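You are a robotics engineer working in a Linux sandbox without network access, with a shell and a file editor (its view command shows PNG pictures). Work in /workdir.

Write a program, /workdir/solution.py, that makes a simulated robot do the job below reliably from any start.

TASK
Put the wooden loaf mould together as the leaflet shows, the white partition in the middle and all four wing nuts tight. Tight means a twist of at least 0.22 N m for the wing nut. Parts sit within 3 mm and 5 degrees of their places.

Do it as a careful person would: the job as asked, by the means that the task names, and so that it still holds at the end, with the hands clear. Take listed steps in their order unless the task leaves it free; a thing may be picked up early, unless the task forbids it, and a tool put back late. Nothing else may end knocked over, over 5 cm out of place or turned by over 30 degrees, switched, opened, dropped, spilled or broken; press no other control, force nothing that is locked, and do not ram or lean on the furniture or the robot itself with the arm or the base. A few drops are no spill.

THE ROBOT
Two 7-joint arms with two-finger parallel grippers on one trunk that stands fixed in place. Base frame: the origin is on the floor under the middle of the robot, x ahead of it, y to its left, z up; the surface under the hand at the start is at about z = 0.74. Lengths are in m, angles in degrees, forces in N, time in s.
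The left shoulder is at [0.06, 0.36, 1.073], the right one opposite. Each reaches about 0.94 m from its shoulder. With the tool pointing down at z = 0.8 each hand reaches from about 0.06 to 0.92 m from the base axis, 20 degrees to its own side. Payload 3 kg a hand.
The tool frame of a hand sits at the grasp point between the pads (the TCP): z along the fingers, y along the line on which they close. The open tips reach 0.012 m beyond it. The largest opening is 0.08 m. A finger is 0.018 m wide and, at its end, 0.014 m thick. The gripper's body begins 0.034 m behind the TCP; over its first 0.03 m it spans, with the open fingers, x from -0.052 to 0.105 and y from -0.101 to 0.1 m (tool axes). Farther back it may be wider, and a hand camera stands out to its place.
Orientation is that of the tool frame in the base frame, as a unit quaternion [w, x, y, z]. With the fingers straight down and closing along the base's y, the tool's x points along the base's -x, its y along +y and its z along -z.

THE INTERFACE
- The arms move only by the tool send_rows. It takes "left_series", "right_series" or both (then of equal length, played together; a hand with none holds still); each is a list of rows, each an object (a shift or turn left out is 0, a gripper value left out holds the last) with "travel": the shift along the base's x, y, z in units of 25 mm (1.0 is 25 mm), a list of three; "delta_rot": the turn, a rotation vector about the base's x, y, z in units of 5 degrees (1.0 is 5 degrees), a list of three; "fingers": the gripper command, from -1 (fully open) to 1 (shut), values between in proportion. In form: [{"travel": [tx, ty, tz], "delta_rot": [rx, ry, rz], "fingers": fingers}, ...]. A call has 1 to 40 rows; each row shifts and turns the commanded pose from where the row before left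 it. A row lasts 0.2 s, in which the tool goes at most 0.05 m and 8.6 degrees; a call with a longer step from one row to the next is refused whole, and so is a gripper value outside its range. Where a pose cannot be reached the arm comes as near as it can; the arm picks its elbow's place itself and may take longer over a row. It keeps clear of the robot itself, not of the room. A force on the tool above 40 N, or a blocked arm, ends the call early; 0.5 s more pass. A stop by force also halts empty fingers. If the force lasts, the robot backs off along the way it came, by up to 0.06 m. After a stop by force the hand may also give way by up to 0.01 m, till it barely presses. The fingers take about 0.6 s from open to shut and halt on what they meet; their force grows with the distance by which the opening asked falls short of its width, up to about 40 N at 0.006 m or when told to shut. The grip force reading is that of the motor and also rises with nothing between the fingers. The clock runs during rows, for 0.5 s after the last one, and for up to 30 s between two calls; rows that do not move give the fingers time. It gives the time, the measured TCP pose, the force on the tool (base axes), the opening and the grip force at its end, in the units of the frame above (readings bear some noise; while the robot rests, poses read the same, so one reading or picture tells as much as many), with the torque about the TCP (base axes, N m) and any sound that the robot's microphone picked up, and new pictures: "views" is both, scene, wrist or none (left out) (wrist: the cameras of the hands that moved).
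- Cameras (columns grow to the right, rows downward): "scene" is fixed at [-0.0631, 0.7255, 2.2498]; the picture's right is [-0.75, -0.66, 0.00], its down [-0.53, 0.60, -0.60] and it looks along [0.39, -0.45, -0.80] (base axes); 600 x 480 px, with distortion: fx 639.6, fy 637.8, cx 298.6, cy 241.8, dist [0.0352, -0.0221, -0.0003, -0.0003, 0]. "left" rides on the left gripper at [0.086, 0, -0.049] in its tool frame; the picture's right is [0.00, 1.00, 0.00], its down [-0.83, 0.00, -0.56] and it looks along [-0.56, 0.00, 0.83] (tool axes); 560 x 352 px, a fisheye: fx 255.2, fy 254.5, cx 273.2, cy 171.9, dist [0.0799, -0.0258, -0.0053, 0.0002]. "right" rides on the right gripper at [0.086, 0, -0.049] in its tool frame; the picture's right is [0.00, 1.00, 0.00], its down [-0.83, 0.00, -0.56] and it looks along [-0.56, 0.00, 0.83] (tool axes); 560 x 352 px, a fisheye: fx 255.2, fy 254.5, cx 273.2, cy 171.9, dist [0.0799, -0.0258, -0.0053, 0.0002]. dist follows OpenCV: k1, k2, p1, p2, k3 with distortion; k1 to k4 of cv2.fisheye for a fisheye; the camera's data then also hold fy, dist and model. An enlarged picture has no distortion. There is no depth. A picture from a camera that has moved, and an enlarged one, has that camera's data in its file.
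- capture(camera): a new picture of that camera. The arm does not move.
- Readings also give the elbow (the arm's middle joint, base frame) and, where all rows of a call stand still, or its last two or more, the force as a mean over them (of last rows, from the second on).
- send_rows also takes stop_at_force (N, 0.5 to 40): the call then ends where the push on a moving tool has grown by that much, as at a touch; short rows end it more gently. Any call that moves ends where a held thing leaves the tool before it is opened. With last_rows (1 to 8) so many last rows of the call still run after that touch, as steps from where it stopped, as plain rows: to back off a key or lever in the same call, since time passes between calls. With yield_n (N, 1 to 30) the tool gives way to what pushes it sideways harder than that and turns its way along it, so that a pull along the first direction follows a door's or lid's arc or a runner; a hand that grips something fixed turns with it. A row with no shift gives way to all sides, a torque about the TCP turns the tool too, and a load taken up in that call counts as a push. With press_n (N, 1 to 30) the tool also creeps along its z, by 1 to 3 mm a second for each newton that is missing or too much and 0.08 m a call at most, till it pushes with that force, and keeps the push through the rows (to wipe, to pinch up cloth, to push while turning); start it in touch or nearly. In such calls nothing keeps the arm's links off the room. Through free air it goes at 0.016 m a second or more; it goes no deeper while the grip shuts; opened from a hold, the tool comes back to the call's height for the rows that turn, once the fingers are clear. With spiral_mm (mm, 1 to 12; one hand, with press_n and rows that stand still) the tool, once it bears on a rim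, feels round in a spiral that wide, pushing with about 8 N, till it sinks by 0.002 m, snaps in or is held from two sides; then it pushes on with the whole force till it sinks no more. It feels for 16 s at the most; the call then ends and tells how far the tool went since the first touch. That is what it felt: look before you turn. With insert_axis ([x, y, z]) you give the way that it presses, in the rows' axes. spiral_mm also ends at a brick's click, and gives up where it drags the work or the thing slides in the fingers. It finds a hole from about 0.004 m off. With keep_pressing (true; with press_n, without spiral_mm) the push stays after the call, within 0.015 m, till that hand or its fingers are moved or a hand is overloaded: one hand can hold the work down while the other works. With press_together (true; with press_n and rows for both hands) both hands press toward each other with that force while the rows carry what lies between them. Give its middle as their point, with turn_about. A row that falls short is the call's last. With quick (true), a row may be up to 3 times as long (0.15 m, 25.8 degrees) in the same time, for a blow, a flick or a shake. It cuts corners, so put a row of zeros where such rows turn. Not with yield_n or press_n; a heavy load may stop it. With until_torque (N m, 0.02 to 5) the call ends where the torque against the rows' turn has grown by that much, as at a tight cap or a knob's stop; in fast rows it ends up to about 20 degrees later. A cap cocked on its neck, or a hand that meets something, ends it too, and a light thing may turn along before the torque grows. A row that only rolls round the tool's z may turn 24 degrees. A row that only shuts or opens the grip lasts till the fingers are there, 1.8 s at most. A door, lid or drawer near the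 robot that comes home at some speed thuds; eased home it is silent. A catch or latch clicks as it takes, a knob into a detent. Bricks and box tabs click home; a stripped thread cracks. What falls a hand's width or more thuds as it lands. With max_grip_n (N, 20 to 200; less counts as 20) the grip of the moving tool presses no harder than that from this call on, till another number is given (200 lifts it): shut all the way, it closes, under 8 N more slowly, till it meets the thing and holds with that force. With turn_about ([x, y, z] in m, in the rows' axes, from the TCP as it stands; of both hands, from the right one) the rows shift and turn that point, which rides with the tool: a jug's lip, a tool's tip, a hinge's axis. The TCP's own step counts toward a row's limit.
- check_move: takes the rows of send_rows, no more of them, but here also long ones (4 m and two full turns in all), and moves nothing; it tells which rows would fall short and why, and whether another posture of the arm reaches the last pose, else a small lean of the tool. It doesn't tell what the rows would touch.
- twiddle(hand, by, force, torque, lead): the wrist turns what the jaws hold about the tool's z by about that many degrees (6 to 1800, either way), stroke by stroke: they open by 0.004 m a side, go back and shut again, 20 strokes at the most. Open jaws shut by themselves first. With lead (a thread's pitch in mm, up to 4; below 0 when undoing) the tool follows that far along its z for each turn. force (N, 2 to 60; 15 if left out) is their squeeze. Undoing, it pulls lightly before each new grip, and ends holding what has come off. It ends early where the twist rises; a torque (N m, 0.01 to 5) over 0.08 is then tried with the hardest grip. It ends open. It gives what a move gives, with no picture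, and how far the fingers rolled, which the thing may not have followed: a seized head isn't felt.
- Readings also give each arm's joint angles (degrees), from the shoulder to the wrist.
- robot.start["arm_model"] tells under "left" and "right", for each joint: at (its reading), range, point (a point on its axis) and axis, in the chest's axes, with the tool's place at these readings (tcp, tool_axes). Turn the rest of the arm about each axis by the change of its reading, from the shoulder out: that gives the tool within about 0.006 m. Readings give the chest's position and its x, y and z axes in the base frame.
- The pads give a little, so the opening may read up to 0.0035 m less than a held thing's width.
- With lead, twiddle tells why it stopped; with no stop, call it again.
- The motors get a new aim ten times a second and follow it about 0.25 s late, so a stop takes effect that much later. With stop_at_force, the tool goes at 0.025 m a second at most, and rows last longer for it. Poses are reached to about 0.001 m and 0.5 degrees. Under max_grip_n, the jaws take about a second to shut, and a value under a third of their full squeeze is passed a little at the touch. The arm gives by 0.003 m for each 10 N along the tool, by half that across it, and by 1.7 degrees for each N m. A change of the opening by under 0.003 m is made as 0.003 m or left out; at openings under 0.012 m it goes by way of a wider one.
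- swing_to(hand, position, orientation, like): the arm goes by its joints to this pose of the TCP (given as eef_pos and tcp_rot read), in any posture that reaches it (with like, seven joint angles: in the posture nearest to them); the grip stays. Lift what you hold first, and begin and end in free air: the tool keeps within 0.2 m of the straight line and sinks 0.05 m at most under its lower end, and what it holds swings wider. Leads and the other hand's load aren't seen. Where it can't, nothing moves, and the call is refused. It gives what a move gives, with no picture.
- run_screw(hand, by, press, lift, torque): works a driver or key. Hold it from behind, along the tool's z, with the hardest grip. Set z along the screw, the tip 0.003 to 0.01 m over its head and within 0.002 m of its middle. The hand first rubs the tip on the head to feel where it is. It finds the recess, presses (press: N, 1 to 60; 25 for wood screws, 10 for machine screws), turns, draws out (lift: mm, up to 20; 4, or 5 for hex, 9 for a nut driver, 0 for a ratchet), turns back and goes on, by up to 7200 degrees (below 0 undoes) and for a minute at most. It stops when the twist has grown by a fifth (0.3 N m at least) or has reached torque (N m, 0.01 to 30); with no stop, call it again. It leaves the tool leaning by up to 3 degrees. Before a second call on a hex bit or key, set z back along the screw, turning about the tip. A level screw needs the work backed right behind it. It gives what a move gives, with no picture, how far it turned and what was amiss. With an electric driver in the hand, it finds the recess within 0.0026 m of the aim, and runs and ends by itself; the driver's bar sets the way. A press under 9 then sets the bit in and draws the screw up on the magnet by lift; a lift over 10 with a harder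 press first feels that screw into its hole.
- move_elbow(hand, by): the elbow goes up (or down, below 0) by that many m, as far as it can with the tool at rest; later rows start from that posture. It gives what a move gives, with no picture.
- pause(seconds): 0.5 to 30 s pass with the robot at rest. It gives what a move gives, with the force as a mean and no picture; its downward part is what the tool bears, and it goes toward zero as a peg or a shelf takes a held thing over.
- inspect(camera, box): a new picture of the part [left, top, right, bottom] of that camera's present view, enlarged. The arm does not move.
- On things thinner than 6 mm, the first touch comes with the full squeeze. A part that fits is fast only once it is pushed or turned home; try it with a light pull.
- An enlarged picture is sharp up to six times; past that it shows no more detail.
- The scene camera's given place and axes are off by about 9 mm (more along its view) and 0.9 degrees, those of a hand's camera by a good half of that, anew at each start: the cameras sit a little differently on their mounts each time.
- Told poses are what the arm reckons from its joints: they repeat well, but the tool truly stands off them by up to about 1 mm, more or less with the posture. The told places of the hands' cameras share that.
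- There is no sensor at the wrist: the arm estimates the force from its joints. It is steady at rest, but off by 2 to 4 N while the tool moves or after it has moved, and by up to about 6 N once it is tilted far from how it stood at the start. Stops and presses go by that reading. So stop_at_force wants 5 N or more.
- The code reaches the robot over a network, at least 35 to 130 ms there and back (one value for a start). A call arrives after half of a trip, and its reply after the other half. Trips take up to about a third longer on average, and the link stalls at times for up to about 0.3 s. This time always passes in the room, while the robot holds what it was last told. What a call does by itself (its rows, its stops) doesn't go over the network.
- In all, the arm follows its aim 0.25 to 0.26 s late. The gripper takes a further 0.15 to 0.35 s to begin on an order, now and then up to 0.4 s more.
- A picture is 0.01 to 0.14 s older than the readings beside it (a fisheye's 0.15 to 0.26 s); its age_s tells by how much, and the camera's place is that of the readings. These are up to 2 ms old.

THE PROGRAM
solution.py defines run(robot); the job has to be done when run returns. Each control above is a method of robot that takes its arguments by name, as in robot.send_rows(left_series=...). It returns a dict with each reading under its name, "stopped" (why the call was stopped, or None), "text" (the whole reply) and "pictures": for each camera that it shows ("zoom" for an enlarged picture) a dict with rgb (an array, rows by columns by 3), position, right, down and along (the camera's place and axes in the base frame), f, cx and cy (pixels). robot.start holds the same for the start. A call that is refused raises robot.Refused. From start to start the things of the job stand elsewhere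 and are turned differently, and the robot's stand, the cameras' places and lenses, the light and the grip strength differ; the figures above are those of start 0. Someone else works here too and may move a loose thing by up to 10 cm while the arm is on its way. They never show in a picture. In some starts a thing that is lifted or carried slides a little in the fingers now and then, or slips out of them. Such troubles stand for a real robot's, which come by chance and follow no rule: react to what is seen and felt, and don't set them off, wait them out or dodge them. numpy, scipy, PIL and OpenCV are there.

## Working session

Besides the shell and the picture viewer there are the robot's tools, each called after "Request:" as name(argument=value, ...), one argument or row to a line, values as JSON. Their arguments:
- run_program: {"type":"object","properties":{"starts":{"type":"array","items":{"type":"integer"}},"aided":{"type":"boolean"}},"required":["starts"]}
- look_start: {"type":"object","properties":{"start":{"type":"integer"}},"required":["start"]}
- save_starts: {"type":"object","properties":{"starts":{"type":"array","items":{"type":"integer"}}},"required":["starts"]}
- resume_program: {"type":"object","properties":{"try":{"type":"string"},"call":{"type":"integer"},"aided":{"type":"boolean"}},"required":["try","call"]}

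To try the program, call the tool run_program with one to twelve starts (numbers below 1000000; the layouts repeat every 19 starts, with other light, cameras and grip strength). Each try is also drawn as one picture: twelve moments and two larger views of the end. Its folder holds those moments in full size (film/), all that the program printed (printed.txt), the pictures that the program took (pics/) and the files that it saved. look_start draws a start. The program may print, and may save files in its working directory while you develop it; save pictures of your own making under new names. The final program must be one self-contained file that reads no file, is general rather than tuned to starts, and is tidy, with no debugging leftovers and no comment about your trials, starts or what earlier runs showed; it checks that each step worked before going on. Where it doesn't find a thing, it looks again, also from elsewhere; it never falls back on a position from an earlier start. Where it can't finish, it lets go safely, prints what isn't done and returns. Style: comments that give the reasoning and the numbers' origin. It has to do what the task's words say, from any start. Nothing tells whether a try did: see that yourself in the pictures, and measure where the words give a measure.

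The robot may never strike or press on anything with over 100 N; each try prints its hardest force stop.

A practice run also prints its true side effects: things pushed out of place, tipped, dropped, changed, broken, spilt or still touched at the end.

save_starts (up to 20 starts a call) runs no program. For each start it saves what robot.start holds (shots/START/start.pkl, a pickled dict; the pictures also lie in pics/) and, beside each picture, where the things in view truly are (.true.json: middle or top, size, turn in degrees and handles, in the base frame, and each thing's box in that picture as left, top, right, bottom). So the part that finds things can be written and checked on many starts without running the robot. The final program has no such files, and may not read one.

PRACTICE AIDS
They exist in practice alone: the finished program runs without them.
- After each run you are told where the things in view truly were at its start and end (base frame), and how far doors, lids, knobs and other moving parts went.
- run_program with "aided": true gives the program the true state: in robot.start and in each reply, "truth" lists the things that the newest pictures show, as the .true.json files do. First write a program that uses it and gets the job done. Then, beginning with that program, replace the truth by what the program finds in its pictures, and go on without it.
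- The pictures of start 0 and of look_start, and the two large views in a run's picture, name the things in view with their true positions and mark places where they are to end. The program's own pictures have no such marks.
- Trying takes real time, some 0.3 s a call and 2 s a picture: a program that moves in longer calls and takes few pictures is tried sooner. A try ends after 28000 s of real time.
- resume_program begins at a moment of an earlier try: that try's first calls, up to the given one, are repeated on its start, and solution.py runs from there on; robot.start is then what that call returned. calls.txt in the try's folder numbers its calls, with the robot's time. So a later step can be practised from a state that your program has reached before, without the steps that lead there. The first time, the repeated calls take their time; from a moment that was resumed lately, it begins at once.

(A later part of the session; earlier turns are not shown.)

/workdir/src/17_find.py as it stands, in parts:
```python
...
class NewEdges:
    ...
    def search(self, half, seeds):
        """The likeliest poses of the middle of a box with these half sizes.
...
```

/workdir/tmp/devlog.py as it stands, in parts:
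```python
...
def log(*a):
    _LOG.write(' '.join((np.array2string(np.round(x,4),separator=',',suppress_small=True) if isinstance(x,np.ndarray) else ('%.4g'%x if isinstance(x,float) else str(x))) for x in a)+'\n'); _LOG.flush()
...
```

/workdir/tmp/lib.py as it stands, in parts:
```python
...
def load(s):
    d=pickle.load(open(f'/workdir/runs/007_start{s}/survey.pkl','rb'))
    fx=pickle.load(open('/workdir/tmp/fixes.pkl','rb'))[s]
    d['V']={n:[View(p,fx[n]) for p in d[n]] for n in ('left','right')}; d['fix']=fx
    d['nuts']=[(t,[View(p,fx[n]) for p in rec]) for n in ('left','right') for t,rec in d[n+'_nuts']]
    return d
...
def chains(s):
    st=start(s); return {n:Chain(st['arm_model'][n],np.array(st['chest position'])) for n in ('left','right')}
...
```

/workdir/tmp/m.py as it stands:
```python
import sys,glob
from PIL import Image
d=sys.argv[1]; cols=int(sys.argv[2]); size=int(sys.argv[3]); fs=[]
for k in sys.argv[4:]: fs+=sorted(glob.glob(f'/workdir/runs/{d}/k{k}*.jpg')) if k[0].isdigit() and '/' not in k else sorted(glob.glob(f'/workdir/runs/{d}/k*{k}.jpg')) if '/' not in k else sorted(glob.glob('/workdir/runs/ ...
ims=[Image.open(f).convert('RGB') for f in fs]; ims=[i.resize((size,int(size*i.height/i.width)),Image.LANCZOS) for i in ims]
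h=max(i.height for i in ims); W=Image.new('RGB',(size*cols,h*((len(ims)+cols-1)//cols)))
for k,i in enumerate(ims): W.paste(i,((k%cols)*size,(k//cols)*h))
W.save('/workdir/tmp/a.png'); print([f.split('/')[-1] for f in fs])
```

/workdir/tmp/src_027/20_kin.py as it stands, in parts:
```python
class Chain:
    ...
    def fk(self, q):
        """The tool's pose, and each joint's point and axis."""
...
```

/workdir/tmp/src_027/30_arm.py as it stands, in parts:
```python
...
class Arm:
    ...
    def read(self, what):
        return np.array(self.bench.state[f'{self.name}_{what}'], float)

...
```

View /workdir/tmp/a.png

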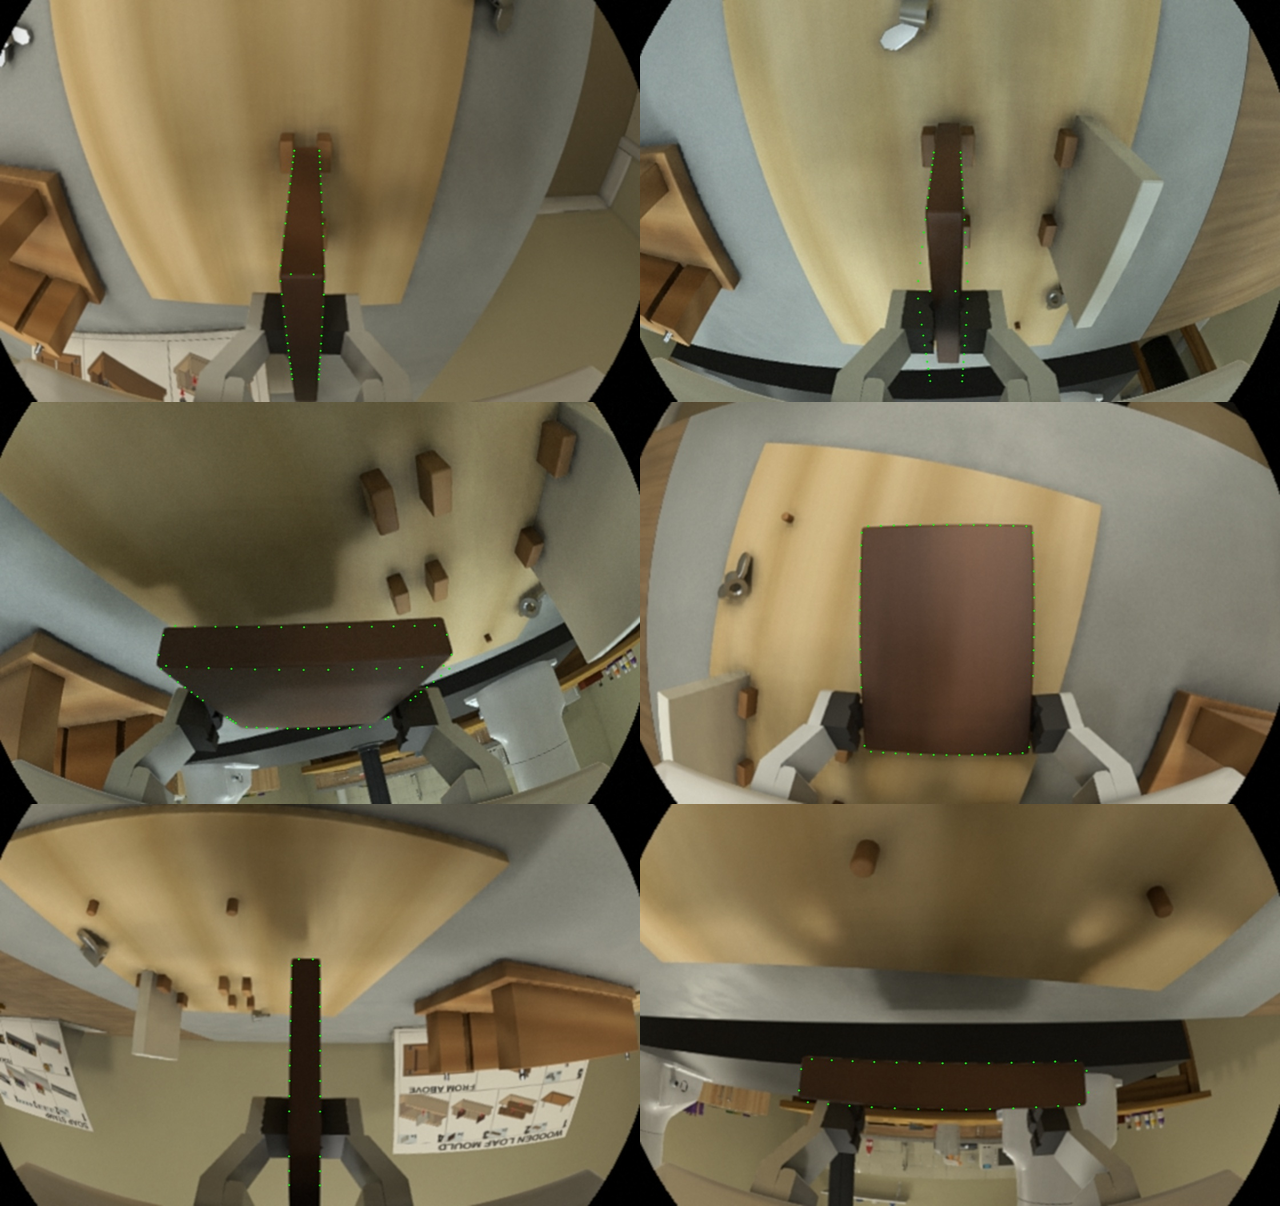

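```bash
cd /workdir; python3 - <<'E'
import glob,re
for f in sorted(glob.glob('runs/*/log.txt')):
    L=open(f).read().split('\n'); last=None; tshut=None
    for i,l in enumerate(L):
        m=re.match(r'\s+(shut|pinched) t=([\d.]+).*op ([\d.]+)',l)
        if m: tshut=float(m.group(2)); op0=m.group(3); kind=m.group(1); n=0
        m=re.match(r'\s+hold \[([^\]]*)\] \[([^\]]*)\] ([\d.e-]+) (\d+)(.*)',l)
        if m and tshut:
            v=[float(x) for x in m.group(1).split(',')]; r=[float(x) for x in m.group(2).split(',')]; s=float(m.group(3)); n+=1
            if max(map(abs,v))>2.5 or s<0.5 or max(map(abs,r))>4: print(f[5:-8],'t',tshut,'op0',op0,'#%d'%n,[round(x,1) for x in v],[round(x) for x in r],round(s,2),m.group(5))
        if 'slipped out' in l and l.startswith('EXC'):
            t=[x for x in L[i+1:i+3] if x.startswith('TROUBLE')]
            print('   ',f[5:-8],'LOST',kind,op0,'after %.1f'%(float(t[0].split()[-1])-tshut) if t else '',l[4:].replace(' > line > send > call','').replace('carry_on > ','')[:70])
E
```

```text
016_start10 t 195.5 op0 0.0096 #2 [0.7, -0.0, -2.5] [0, -1, 0] 0.67  op 0.0096
    022_start0 LOST shut 0.0239 after 1.2 put_next > take > take > shift > line > send > send > call: the side s
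022_start0 t 425.7 op0 0.0660 #1 [4.9, 0.1, 0.3] [0, 0, 0] 0.6  op 0.066 13
    022_start0 LOST shut 0.0660 after 8.3 stand_up > put_aside > travel > line > send > send > call: the side sl
022_start10 t 596.2 op0 0.0240 #1 [9.5, -0.0, 2.8] [0, 0, 0] 0.63  op 0.024 13
023_start12 t 177.5 op0 0.0240 #1 [0.8, -0.0, -7.3] [0, 1, 0] 0.66  op 0.024 13
023_start12 t 177.5 op0 0.0240 #2 [2.6, 0.0, 4.1] [0, 0, 0] 0.43  op 0.024 13
023_start8 t 143.1 op0 0.0240 #1 [4.9, 0.1, -8.2] [0, -1, 0] 0.27  op 0.024 13
023_start8 t 143.1 op0 0.0240 #2 [0.3, -0.1, -1.8] [0, 1, 0] 0.22  op 0.024 13
023_start8 t 168.1 op0 0.0240 #1 [1.7, -0.1, -3.6] [0, 0, 0] 0.43  op 0.024 13
023_start8 t 168.1 op0 0.0240 #2 [3.9, 0.4, -10.0] [0, 0, 0] 0.44  op 0.0243 13
025_start14 t 360.4 op0 0.0097 #1 [-3.2, 0.1, 2.3] [0, 0, 0] 0.68  op 0.0097 1
025_start2 t 131.2 op0 0.0240 #1 [4.7, -0.0, 0.6] [0, 0, 0] 0.32  op 0.0238 13
    025_start2 LOST shut 0.0240 after 5.8 put_next > put_side > travel > line > send > send > call: the side sli
028_start7 t 431.2 op0 0.0095 #1 [-2.7, 0.1, 1.2] [0, 1, 0] 0.74  op 0.0095 1
028_start9 t 120.7 op0 0.0240 #1 [-2.9, -0.0, 1.6] [0, 1, 0] 0.6  op 0.024 13
028_start9 t 120.7 op0 0.0240 #2 [3.9, 0.1, -2.0] [0, -1, 0] 0.65  op 0.024 13
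028_start9 t 423.6 op0 0.0095 #1 [-3.4, 0.1, 1.6] [0, 0, 0] 0.69  op 0.0095 1
029_start100 t 194.3 op0 0.0097 #1 [-2.6, -0.0, 0.6] [0, 1, 0] 0.76  op 0.0095 1
029_start103 t 278.8 op0 0.0097 #1 [-2.2, -0.1, -4.4] [0, 0, 0] 0.44  op 0.009 13
    029_start103 LOST shut 0.0097 after 8.2 put_next > put_wall > travel: the end wall slipped out of the fingers
029_start103 t 408.9 op0 0.0651 #1 [-1.1, -0.0, -2.0] [0, -1, 0] 0.41  op 0.0651 13
    029_start103 LOST shut 0.0651 after 7.1 stand_up > put_aside > travel: the end wall slipped out of the fingers
    029_start103 LOST shut 0.0097 after 6.3 stand_up > put_aside > travel: the end wall slipped out of the fingers
029_start103 t 866.6 op0 0.0647 #1 [-1.0, -0.0, 0.8] [0, 0, 0] 0.49  op 0.0647 13
    029_start103 LOST shut 0.0647 after 6.4 stand_up > put_aside > travel: the end wall slipped out of the fingers
```

```bash
cd /workdir; grep -B3 -A6 -m1 "0.32.* op 0.0238" runs/025_start2/log.txt | cut -c1-170; awk '$2>128 && $2<140' runs/025_start2/calls.txt; ls runs/025_start2/*hold* runs/022_start0/*hold* | head; grep -l -E "slipped|left the tool" runs/*/log.txt runs/*/printed.txt 2>/dev/null | tr '\n' ' '
```

```text
   refit [ 0.5827, 0.3821,-0.2205] [ 0.  ,-0.  ,-0.09] 0.6057 85
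   [k001]
   shut t=131.2 [0.6236,0.1989,0.8001] F [ 0. ,-0.2,-0.2] T [-0.05,-0.09, 0.24] op 0.0240 q7 -168 
   hold [ 4.6623,-0.0019, 0.6363] [-0.  , 0.35, 0.04] 0.3215 27 op 0.0238 13
   [k002]
EXC carry_on > put_next > put_side > travel > line > send > send > call: the side slipped out of the fingers
TROUBLE 1 t 137
PRINT the side slipped out of the fingers; looking again
CHECKPOINT pre2 t 137.3
   travel t 143.3 [0.33,0.52,1.08] top 1.09 off 0.4 0.0 elbow 0.25 sunk 0.05 q7 -36
73 130.0 s send_rows
74 131.2 s send_rows
75 132.8 s send_rows
76 133.9 s pause
77 134.0 s capture
78 137.3 s send_rows
runs/022_start0/k003_hold.jpg
runs/022_start0/k004_hold.jpg
runs/022_start0/k009_hold.jpg
runs/022_start0/k011_hold.jpg
runs/022_start0/k013_hold.jpg
runs/022_start0/k014_hold.jpg
runs/025_start2/k002_hold.jpg
runs/016_start4/log.txt runs/020_start25/log.txt runs/020_start29/log.txt runs/020_start34/log.txt runs/021_start44/log.txt runs/021_start48/log.txt runs/021_start50/log.txt runs/022_start0/log.txt runs/025_start2/log.txt runs/029_start103/log.txt runs/020_start25/printed.txt runs/020_start29/printed.txt runs/020_start34/printed.txt runs/021_start44/printed.txt runs/021_start48/printed.txt runs/021_start50/printed.txt 
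```

```bash
cd /workdir; for r in 016_start4 020_start25 020_start29 020_start34 021_start44 021_start48 021_start50; do echo == $r; grep -E -B7 "slipped|left the tool" runs/$r/log.txt | grep -E "shut|pinched|hold|slipped|left the" | cut -c1-150 | head -12; done; python3 tmp/m.py 025_start2 2 640 002 
```

```text
== 016_start4
   pinched t=795.3 [ 0.3999,-0.4054, 0.8088] F [ 0.2,-0.8, 0.3] T [ 0.02,-0.13, 0.07] op 0.0346 q7 85 
   travel t 800 [ 0.6293,-0.026 , 0.8799] off 238 163.7 elbow 0.15 q7 154 stopped in row 21 (right hand): the held thing left the tool; the commanded 
<run_path>.Trouble: the hand was stopped on its way: stopped in row 21 (right hand): the held thing left the tool; the commanded pose is now the measu
== 020_start25
    raise Lost(f'the {lost.name} slipped out of the fingers')
<run_path>.Lost: the nut slipped out of the fingers
    raise Lost(f'the {lost.name} slipped out of the fingers')
<run_path>.Lost: the nut slipped out of the fingers
== 020_start29
   stroke 310 t=519.7 [ 0.5664,-0.1662, 0.8401] F [-1.1, 0.8,-3. ] T [-0.02,-0.13, 0.14] op 0.0129 q7 44 stopped in row 3 (right hand): the held thing
    raise Lost(f'the {lost.name} slipped out of the fingers')
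<run_path>.Lost: the nut slipped out of the fingers
    raise Lost(f'the {lost.name} slipped out of the fingers')
<run_path>.Lost: the nut slipped out of the fingers
    raise Lost(f'the {lost.name} slipped out of the fingers')
<run_path>.Lost: the nut slipped out of the fingers
== 020_start34
    raise Lost(f'the {lost.name} slipped out of the fingers')
<run_path>.Lost: the nut slipped out of the fingers
== 021_start44
    raise Lost(f'the {lost.name} slipped out of the fingers')
<run_path>.Lost: the nut slipped out of the fingers
    raise Lost(f'the {lost.name} slipped out of the fingers')
<run_path>.Lost: the nut slipped out of the fingers
    raise Lost(f'the {lost.name} slipped out of the fingers')
<run_path>.Lost: the nut slipped out of the fingers
== 021_start48
    raise Lost(f'the {lost.name} slipped out of the fingers')
<run_path>.Lost: the side slipped out of the fingers
    raise Lost(f'the {lost.name} slipped out of the fingers')
<run_path>.Lost: the partition slipped out of the fingers
== 021_start50
    raise Lost(f'the {lost.name} slipped out of the fingers')
<run_path>.Lost: the partition slipped out of the fingers
['k002_hold.jpg']
```

View /workdir/tmp/a.png

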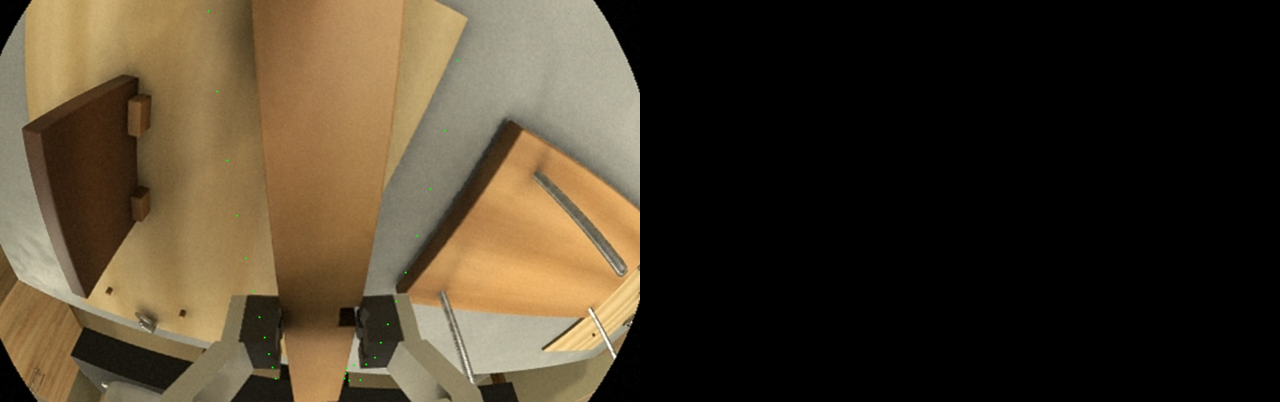

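```bash
cd /workdir; cat src/20_kin.py src/11_boxes.py; cat tmp/lib.py tmp/rp.py | cut -c1-220
```

```text
class Chain:
    """An arm's kinematics from robot.start['arm_model'], in the base frame."""
    REST = np.radians([0, -10, 0, 130, 0, 58, 0])  # elbow up, as the arms start

    def __init__(self, model, chest):
        self.at = np.radians(model['at'])
        short = np.outer([7, 7, 7, 2, 7, 7, 7], [1, -1])  # of the stops; near things need the elbow's whole fold
        self.low, self.high = np.radians(model['range'] + short).T
        self.point = np.array(model['point']) + chest
        self.axis = unit(np.array(model['axis']))
        self.K = np.array([np.cross(np.eye(3), a) for a in self.axis])
        self.KK = self.K @ self.K
        u, _, vt = np.linalg.svd(np.array(model['tool_axes']).T)
        self.tool = Pose(np.array(model['tcp']) + chest, u @ vt)
        self.clockwise = np.sign(self.axis[6] @ self.tool.R[:, 2])  # the last joint's way, seen along the fingers

    def fk(self, q):
        """The tool's pose, and each joint's point and axis."""
        d = (q - self.at)[:, None, None]
        turns = np.eye(3) + np.sin(d) * self.K + (1 - np.cos(d)) * self.KK
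        R, t = np.eye(3), np.zeros(3)
        points, axes = np.empty((7, 3)), np.empty((7, 3))
        for i in range(7):
            points[i], axes[i] = R @ self.point[i] + t, R @ self.axis[i]
            R = R @ turns[i]
            t = points[i] - R @ self.point[i]
        return Pose(t, R) @ self.tool, points, axes

    def forearm(self, q):
        joints = self.fk(q)[1]
        return rod(joints[3], joints[5], 0.06) + rod(joints[5], joints[6], 0.05)

    def ik(self, q, goal, rest=None, steps=40):
        """Joints near q for this pose, with the elbow drawn toward rest if given; or None."""
        q = np.array(q, float)
        for i in range(steps):
            tool, points, axes = self.fk(q)
            e = np.concatenate([goal.p - tool.p, 0.3 * cv2.Rodrigues(goal.R @ tool.R.T)[0].ravel()])
            J = np.concatenate([np.cross(axes, tool.p - points).T, 0.3 * axes.T])
            inv = J.T @ np.linalg.inv(J @ J.T + 2e-4 * np.eye(6))
            dq = inv @ e
            if rest is not None and i < steps - 15:
                pull = 0.3 * (rest - q) * [1, 1, 1, 1, 1, 1, 0]
                dq += pull - inv @ (J @ pull)
            elif np.abs(e).max() < 2e-4:
                return q
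            q = np.clip(q + dq / max(1, np.abs(dq).max() / 0.4), self.low, self.high)
        return None

    def strain(self, q):
        """How awkward a posture is: far from rest, near a stop, or nearly stretched."""
        near = np.maximum(0.25 - np.minimum(q - self.low, self.high - q), 0)
        return np.linalg.norm((q - self.REST)[:6]) + 4 * near.sum()

    def postures(self, goal):
        """Elbow-up postures that reach the pose, the easiest first."""
        found = []
        for roll in (-45, -150, 60):
            q = self.ik(np.r_[self.REST[:6], np.radians(roll)], goal, self.REST)
            if q is not None and all(np.abs(q - other).max() > 0.5 for other in found):
                found.append(q)
        return sorted(found, key=self.strain)


class Boxes:
    """A body as boxes, each given by its low and high corner, to keep things clear of each other."""
    def __init__(self, *corners):
        corners = np.reshape(np.array(corners, float), (-1, 2, 3))
        self.middle, self.half = corners.mean(1), np.abs(corners[:, 1] - corners[:, 0]) / 2
        self.axes = np.tile(np.eye(3), (len(corners), 1, 1))  # as rows

    def at(self, pose):
        moved = Boxes()
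        moved.middle, moved.half, moved.axes = pose(self.middle), self.half, self.axes @ pose.R.T
        return moved

    def widened(self, by):
        """Upright boxes, made wider to all sides but no higher."""
        wide = self.at(Pose())
        wide.half = self.half + [by, by, 0]
        return wide

    def __add__(self, other):
        both = Boxes()
        both.middle, both.half, both.axes = (np.concatenate([getattr(self, name), getattr(other, name)])
                                             for name in ('middle', 'half', 'axes'))
        return both

    def __iter__(self):
        for middle, half, axes in zip(self.middle, self.half, self.axes):
            yield Boxes([-half, half]).at(Pose(middle, axes.T))

    def gap(self, other, far=0.03):
        """The least gap to another body, up to far and below 0 if they overlap: by separating axes."""
        spans = [np.einsum('nij,ni->nj', np.abs(body.axes), body.half) for body in (self, other)]
        apart = other.middle - self.middle[:, None]
        i, j = np.nonzero((np.abs(apart) - spans[0][:, None] - spans[1]).max(2) < far)
        a, b = self.axes[i], other.axes[j]
        ways = np.concatenate([a, b, unit(np.cross(a[:, :, None], b[:, None]).reshape(-1, 9, 3) + 1e-9)], 1)
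        reach = sum(np.abs(ways @ axes.transpose(0, 2, 1)) @ half[..., None]
                    for axes, half in ((a, self.half[i]), (b, other.half[j])))
        return float((np.abs(ways @ apart[i, j][..., None]) - reach).max(1).min(initial=far))


def rod(a, b, radius):
    """A box round the line from a to b."""
    return Boxes([(-radius,) * 3, (radius, radius, np.linalg.norm(b - a) + radius)]).at(facing(a, b))


def bulk(things):
    return sum((thing.body for thing in things), Boxes())


def finger_corners(opening):
    """Both fingers in the tool frame: the pad, the slanting shank, the root."""
    return [np.sort([[-x, s * (opening / 2 + y0), z0], [x, s * (opening / 2 + y1), z1]], 0) for s in (-1, 1)
            for x, y0, y1, z0, z1 in ((0.009, 0, 0.014, -0.007, 0.0124), (0.009, 0.007, 0.02, -0.016, -0.007),
                                      (0.011, 0.011, 0.027, -0.04, -0.016))]


# The gripper's body, rounded toward the fingers, the wrist's last link and the camera.
HAND = (Boxes([(-0.04, -0.101, -0.045), (0.04, 0.101, -0.034)], [(-0.052, -0.101, -0.13), (0.052, 0.101, -0.045)],
              [(-0.05, -0.05, -0.3), (0.05, 0.05, -0.13)])
        + Boxes([(-0.03, -0.011, -0.06), (0.03, 0.03, 0.002)]).at(Pose(CAMERA, MOUNT)))
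import glob,pickle,time,sys
from PIL import Image
for f in sorted(glob.glob('/workdir/src/[0-9]*.py')): exec(compile(open(f).read(),f,'exec'))
def log(*a): print(*[(np.array2string(np.round(x,4),separator=',',suppress_small=True) if isinstance(x,np.ndarray) else ('%.4g'%x if isinstance(x,float) else x)) for x in a])
def save(name,ims,cols,size=None):
    ims=[Image.fromarray(np.clip(i,0,255).astype(np.uint8)).convert('RGB') for i in ims]
    if size: ims=[i.resize((size,int(size*i.height/i.width)),Image.LANCZOS) for i in ims]
    w=max(i.width for i in ims); h=max(i.height for i in ims)
    W=Image.new('RGB',(w*cols,h*((len(ims)+cols-1)//cols)))
    for k,i in enumerate(ims): W.paste(i,((k%cols)*w,(k//cols)*h))
    W.save('/workdir/tmp/'+name+'.png')
def rect(view,pose,hx,hy,res):
    xs=np.arange(-hx,hx,res)+res/2; ys=np.arange(-hy,hy,res)+res/2
    G=np.stack([*np.meshgrid(xs,-ys),np.zeros((len(ys),len(xs)))],-1)
    uv=view.project(pose(G)).astype(np.float32)
    return cv2.remap(view.rgb,uv[...,0],uv[...,1],cv2.INTER_CUBIC)
STARTS=[0,2,5,6,8,9,10,11,12,14,18]
def load(s):
    d=pickle.load(open(f'/workdir/runs/007_start{s}/survey.pkl','rb'))
    fx=pickle.load(open('/workdir/tmp/fixes.pkl','rb'))[s]
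    d['V']={n:[View(p,fx[n]) for p in d[n]] for n in ('left','right')}; d['fix']=fx
    d['nuts']=[(t,[View(p,fx[n]) for p in rec]) for n in ('left','right') for t,rec in d[n+'_nuts']]
    return d
def uv_(r,fix=np.zeros(6)): return View(r[0],fix,r[1],r[2])
def draw(view,shape,pose,k=1,others=(),fingers=True,img=None,col=(0,255,0)):
    if img is None: img=cv2.resize(view.rgb,None,fx=k,fy=k,interpolation=cv2.INTER_CUBIC)
    P,Tn=shape.seen_from(pose.inv()(view.p)); P=pose(P); P=P[in_the_open(view,P,others,fingers)]
    for u in view.project(P): cv2.circle(img,(int(((u[0]+.5)*k-.5)*16),int(((u[1]+.5)*k-.5)*16)),20,col,-1,cv2.LINE_AA,4)
    return img
import json
def truth(s):
    tr=json.load(open(f'/workdir/shots/{s%19}/pics/000_scene.true.json')); return tr if isinstance(tr,list) else tr['things']
def start(s): return pickle.load(open(f'/workdir/shots/{s}/start.pkl','rb'))
def chains(s):
    st=start(s); return {n:Chain(st['arm_model'][n],np.array(st['chest position'])) for n in ('left','right')}
def things_of(s):
    o=[]
    for name,k,p,R in pickle.load(open('/workdir/tmp/worlds.pkl','rb'))[s]:
        sh=([BASE,SIDE,WALL]+BOARDS)[k] if name!='leaflet' else Shape(1,[k[0][0]-k[1][0],k[0][0]+k[1][0]])
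        o.append(Thing(name,sh,Pose(p,R)))
    return o
def st(*a,**k): pass
def keep(*a,**k): pass
exec(open('/workdir/tmp/resume.py').read())
class FakeRobot:
    class Refused(Exception): pass
    def __init__(self,start): self.start=dict(start)
def offline(path,cls=None):
    d=pickle.load(open(path,'rb')); return restore(cls or Job,FakeRobot(d['start']),path)
def put(arm,q,opening=0.08):
    p=arm.chain.fk(q)[0]; s=arm.bench.state; x,y,z,w=Rot.from_matrix(p.R).as_quat()
    s[arm.name+'_eef_pos']=p.p; s[arm.name+'_tcp_rot']=[w,x,y,z]; s[arm.name+'_joint angles']=np.degrees(q); s[arm.name+'_opening']=opening; arm.aim=p
def dump(*a): pass
exec(open('/workdir/tmp/lib.py').read())
LOG=log
def quiet(*a): pass
def views_of(run,n): return [uv_(r,fix) for r,fix in pickle.load(open(f'/workdir/runs/{run}/survey{n}.pkl','rb'))]
def parked(j):
    for a in j.arms: put(a,a.chain.postures(Pose([0.33,0.52*a.sign,1.08],hand_axes(25*a.sign)))[0])
def first(run):
    s=int(run.split('start')[1]); j=Job.__new__(Job); Woodwork.__init__(j,FakeRobot(start(s%19))); j.duds=[]; parked(j)
    V=views_of(run,1)
    for h in (V[:7],V[7:]):
        miss,pts,near=cross_rays(h,feature_pairs(h)); j.points=np.r_[j.points,pts[(np.abs(miss)<0.002)&(near>0.12)&(near<0.9)&(pts[:,2]<1.03)]]
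    j.find_parts(V); return j
def sketch(j,part=None,extra=()):
    img=np.full((375,600,3),255,np.uint8)
    for b,col in [(t.body,(255,0,0) if t is part else (0,0,255) if t.name=='nut' else (0,0,0)) for t in j.things]+[(b,(0,160,0)) for b in extra]:
        for m,h,a in zip(b.middle,b.half,b.axes):
            c=m+cube(0*X,h)@a; uv=np.stack([(0.6-c[:,1])/0.002,(1.0-c[:,0])/0.002],1)
            cv2.polylines(img,[cv2.convexHull(np.int32(uv))],True,col,1)
    return img
```

```bash
cd /workdir; cat > tmp/t70.py <<'E'
exec(open('/workdir/tmp/rp.py').read())
ch=chains(8)['left']
for qa,qb in (([-46,-55,116,124,15,21,73],[32,60,23,64,15,91,46]),([39,51,23,80,8,70,-128],[71,56,2,70,-39,96,-36])):
    print(np.array([ch.fk(np.radians(q))[0].p for q in np.linspace(qa,qb,7)]).round(3).tolist())
E
python3 tmp/t70.py; ls shots; python3 - <<'E'
import json
t=json.load(open('/workdir/shots/8/pics/000_scene.true.json')); t=t if isinstance(t,list) else t['things']
print([x['name'] for x in t])
E
```

```text
[[0.334, -0.183, 0.874], [0.267, -0.271, 1.088], [0.271, -0.264, 1.252], [0.343, -0.231, 1.304], [0.428, -0.216, 1.23], [0.464, -0.213, 1.06], [0.431, -0.186, 0.856]]
[[0.37, -0.233, 0.84], [0.358, -0.22, 0.822], [0.354, -0.207, 0.81], [0.355, -0.196, 0.805], [0.361, -0.189, 0.809], [0.368, -0.188, 0.823], [0.374, -0.193, 0.845]]
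0
1
10
11
12
13
14
15
16
17
18
2
3
4
5
6
7
8
9
['studded base board', 'grooved side', 'end wall', 'grooved side', 'end wall', 'loaf partition', 'wing nut', 'wing nut', 'wing nut', 'wing nut', 'right mould parts board', 'loaf mould leaflet', 'left mould parts board']
```

```bash
cd /workdir; python3 - <<'E'
import re
for r in '020_start25 020_start29 020_start34 021_start44 021_start48 021_start50'.split():
    L=open(f'/workdir/runs/{r}/log.txt').read().split('\n'); print('==',r, 'pinches',sum('pinched' in l for l in L),'shuts',sum(' shut t' in l for l in L))
    for i,l in enumerate(L):
        if l.startswith('<run_path>.Lost') and 'slipped' in l:
            k=i
            while not L[k].startswith('Traceback'): k-=1
            fn=[m.group(1) for x in L[k:i] for m in [re.search(r', in (\w+)',x)] if m]
            prev=[x for x in L[:k] if re.match(r'\s+(pinched|shut)',x)][-1]
            after=[x for x in L[i:i+4] if 'TROUBLE' in x or 'travel' in x][:1]
            print('  ',l[17:30],'>'.join(fn[2:-3]),'|',prev[3:50],'|',L[k-1][:70],'|',after and after[0][:30])
E
for s in 100 101 102 104 105; do grep -E "pinched|travel|touch|pressed" runs/029_start$s/log.txt | awk '/pinched/{split($2,a,"="); t0=a[2]; n=1; next} n==1&&/travel/{t1=$3; for(i=1;i<=NF;i++) if($i=="top") top=$(i+1); n=2; next} n==2{ if($1=="touch"){split($2,a,"="); printf "stud:%.1f/%.1f/%s ",t1-t0,a[2]-t0,top} else printf "down:%.1f/%s ",t1-t0,top; n=0}'; echo; done
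```

```text
== 020_start25 pinches 5 shuts 6
   the nut slipp put_nut>turn_over>set_down>come_down>travel | pinched t=1015.8 [ 0.5984,-0.4491, 0.7611] F [- |    set down [ 0.6005,-0.4583, 0.7622] tilt 25 lean 54 [-28., 36.,  4., |    travel t 1029 [ 0.33,-0.52,
   the nut slipp put_nut | pinched t=1149.5 [ 0.6342,-0.5029, 0.7591] F [1 |    height 5.8 |    travel t 1179 [ 0.33,-0.52,
== 020_start29 pinches 8 shuts 5
   the nut slipp put_nut | pinched t=814.2 [ 0.507 ,-0.4282, 0.7638] F [-0 |    height 5.7 |    travel t 844.9 [ 0.33,-0.52
   the nut slipp put_nut | pinched t=1011.5 [0.7016,0.3434,0.7645] F [-0.1 |    height 5.5 |    travel t 1041 [0.33,0.52,1.
   the nut slipp put_nut | pinched t=1331.8 [0.7056,0.2615,0.7638] F [-0.3 |    height 5.8 |    travel t 1363 [0.33,0.52,1.
== 020_start34 pinches 101 shuts 5
   the nut slipp put_nut | pinched t=878.5 [ 0.3325,-0.1794, 0.7634] F [0. |    height 6.3 |    travel t 909.1 [0.33,0.52,1
== 021_start44 pinches 10 shuts 6
   the nut slipp put_nut>turn_over>pinch>shift | pinched t=867.5 [0.5152,0.1634,0.7605] F [ 0.1, |    pinched t=867.5 [0.5152,0.1634,0.7605] F [ 0.1,-1.9, 2.4] T [ 0.2 , | TROUBLE 1 t 870
   the nut slipp put_nut>screw_on>onto_stud>stand_over>travel | pinched t=1008.2 [0.5109,0.1686,0.7642] F [-1.4 |    pinched t=1008.2 [0.5109,0.1686,0.7642] F [-1.4,-0.6,-2.1] T [ 0.04 | TROUBLE 2 t 1014
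   the nut slipp put_nut>turn_over>set_down>come_down>travel | pinched t=1486.1 [0.5235,0.2398,0.761 ] F [-0.6 |    set down [0.5181,0.2545,0.7675] tilt 20 lean 33 [  -0.,  24.,   7., | []
== 021_start48 pinches 0 shuts 6
   the side slip put_next>put_side>travel | shut t=132.3 [0.4635,0.1381,0.7976] F [-1.9, 0. |    [k002] | TROUBLE 1 t 137
   the partition put_next>put_wall>travel | shut t=428.1 [ 0.609 ,-0.439 , 0.7993] F [0. ,0 |    [k028] | TROUBLE 2 t 433
== 021_start50 pinches 0 shuts 5
   the partition put_next>put_wall>travel | shut t=285.4 [ 0.6596,-0.3099, 0.798 ] F [ 0.6, |    [k026] | TROUBLE 1 t 292
down:9.9/0.84 down:11.0/0.87 stud:5.3/10.2/0.88 down:9.2/0.83 stud:6.7/11.9/0.88 down:7.0/0.83 down:11.0/0.83 stud:7.2/12.8/0.88 down:5.2/0.84 down:9.3/0.83 stud:6.2/11.7/0.88 
down:9.9/0.83 stud:7.2/12.0/0.87 down:12.0/0.87 down:5.0/0.83 down:5.8/0.83 down:4.6/0.83 down:5.2/0.83 down:9.9/0.87 stud:7.1/12.3/0.88 down:7.6/0.84 down:8.4/0.83 down:5.8/0.83 down:5.7/0.85 down:5.9/0.83 down:6.2/0.83 down:9.0/0.83 stud:5.4/10.7/0.88 down:10.4/0.83 down:8.4/0.83 stud:6.6/11.9/0.88 
down:10.6/0.83 stud:6.8/11.8/0.88 down:9.8/0.83 stud:7.8/13.0/0.88 down:9.7/0.87 stud:6.5/11.4/0.88 down:10.8/0.84 stud:9.3/14.5/0.88 
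down:11.0/0.96 down:12.8/0.87 stud:6.8/11.7/0.88 down:10.0/0.83 down:10.5/0.83 stud:6.6/11.7/0.88 down:10.9/0.83 down:8.8/0.83 stud:7.5/12.3/0.89 down:9.8/0.83 stud:6.5/11.2/0.88 
down:8.8/0.84 stud:5.5/10.9/0.88 down:9.5/0.84 stud:6.3/11.6/0.88 down:7.9/0.83 down:9.9/0.83 stud:6.7/11.9/0.88 down:10.2/0.87 stud:7.8/12.6/0.88 
```

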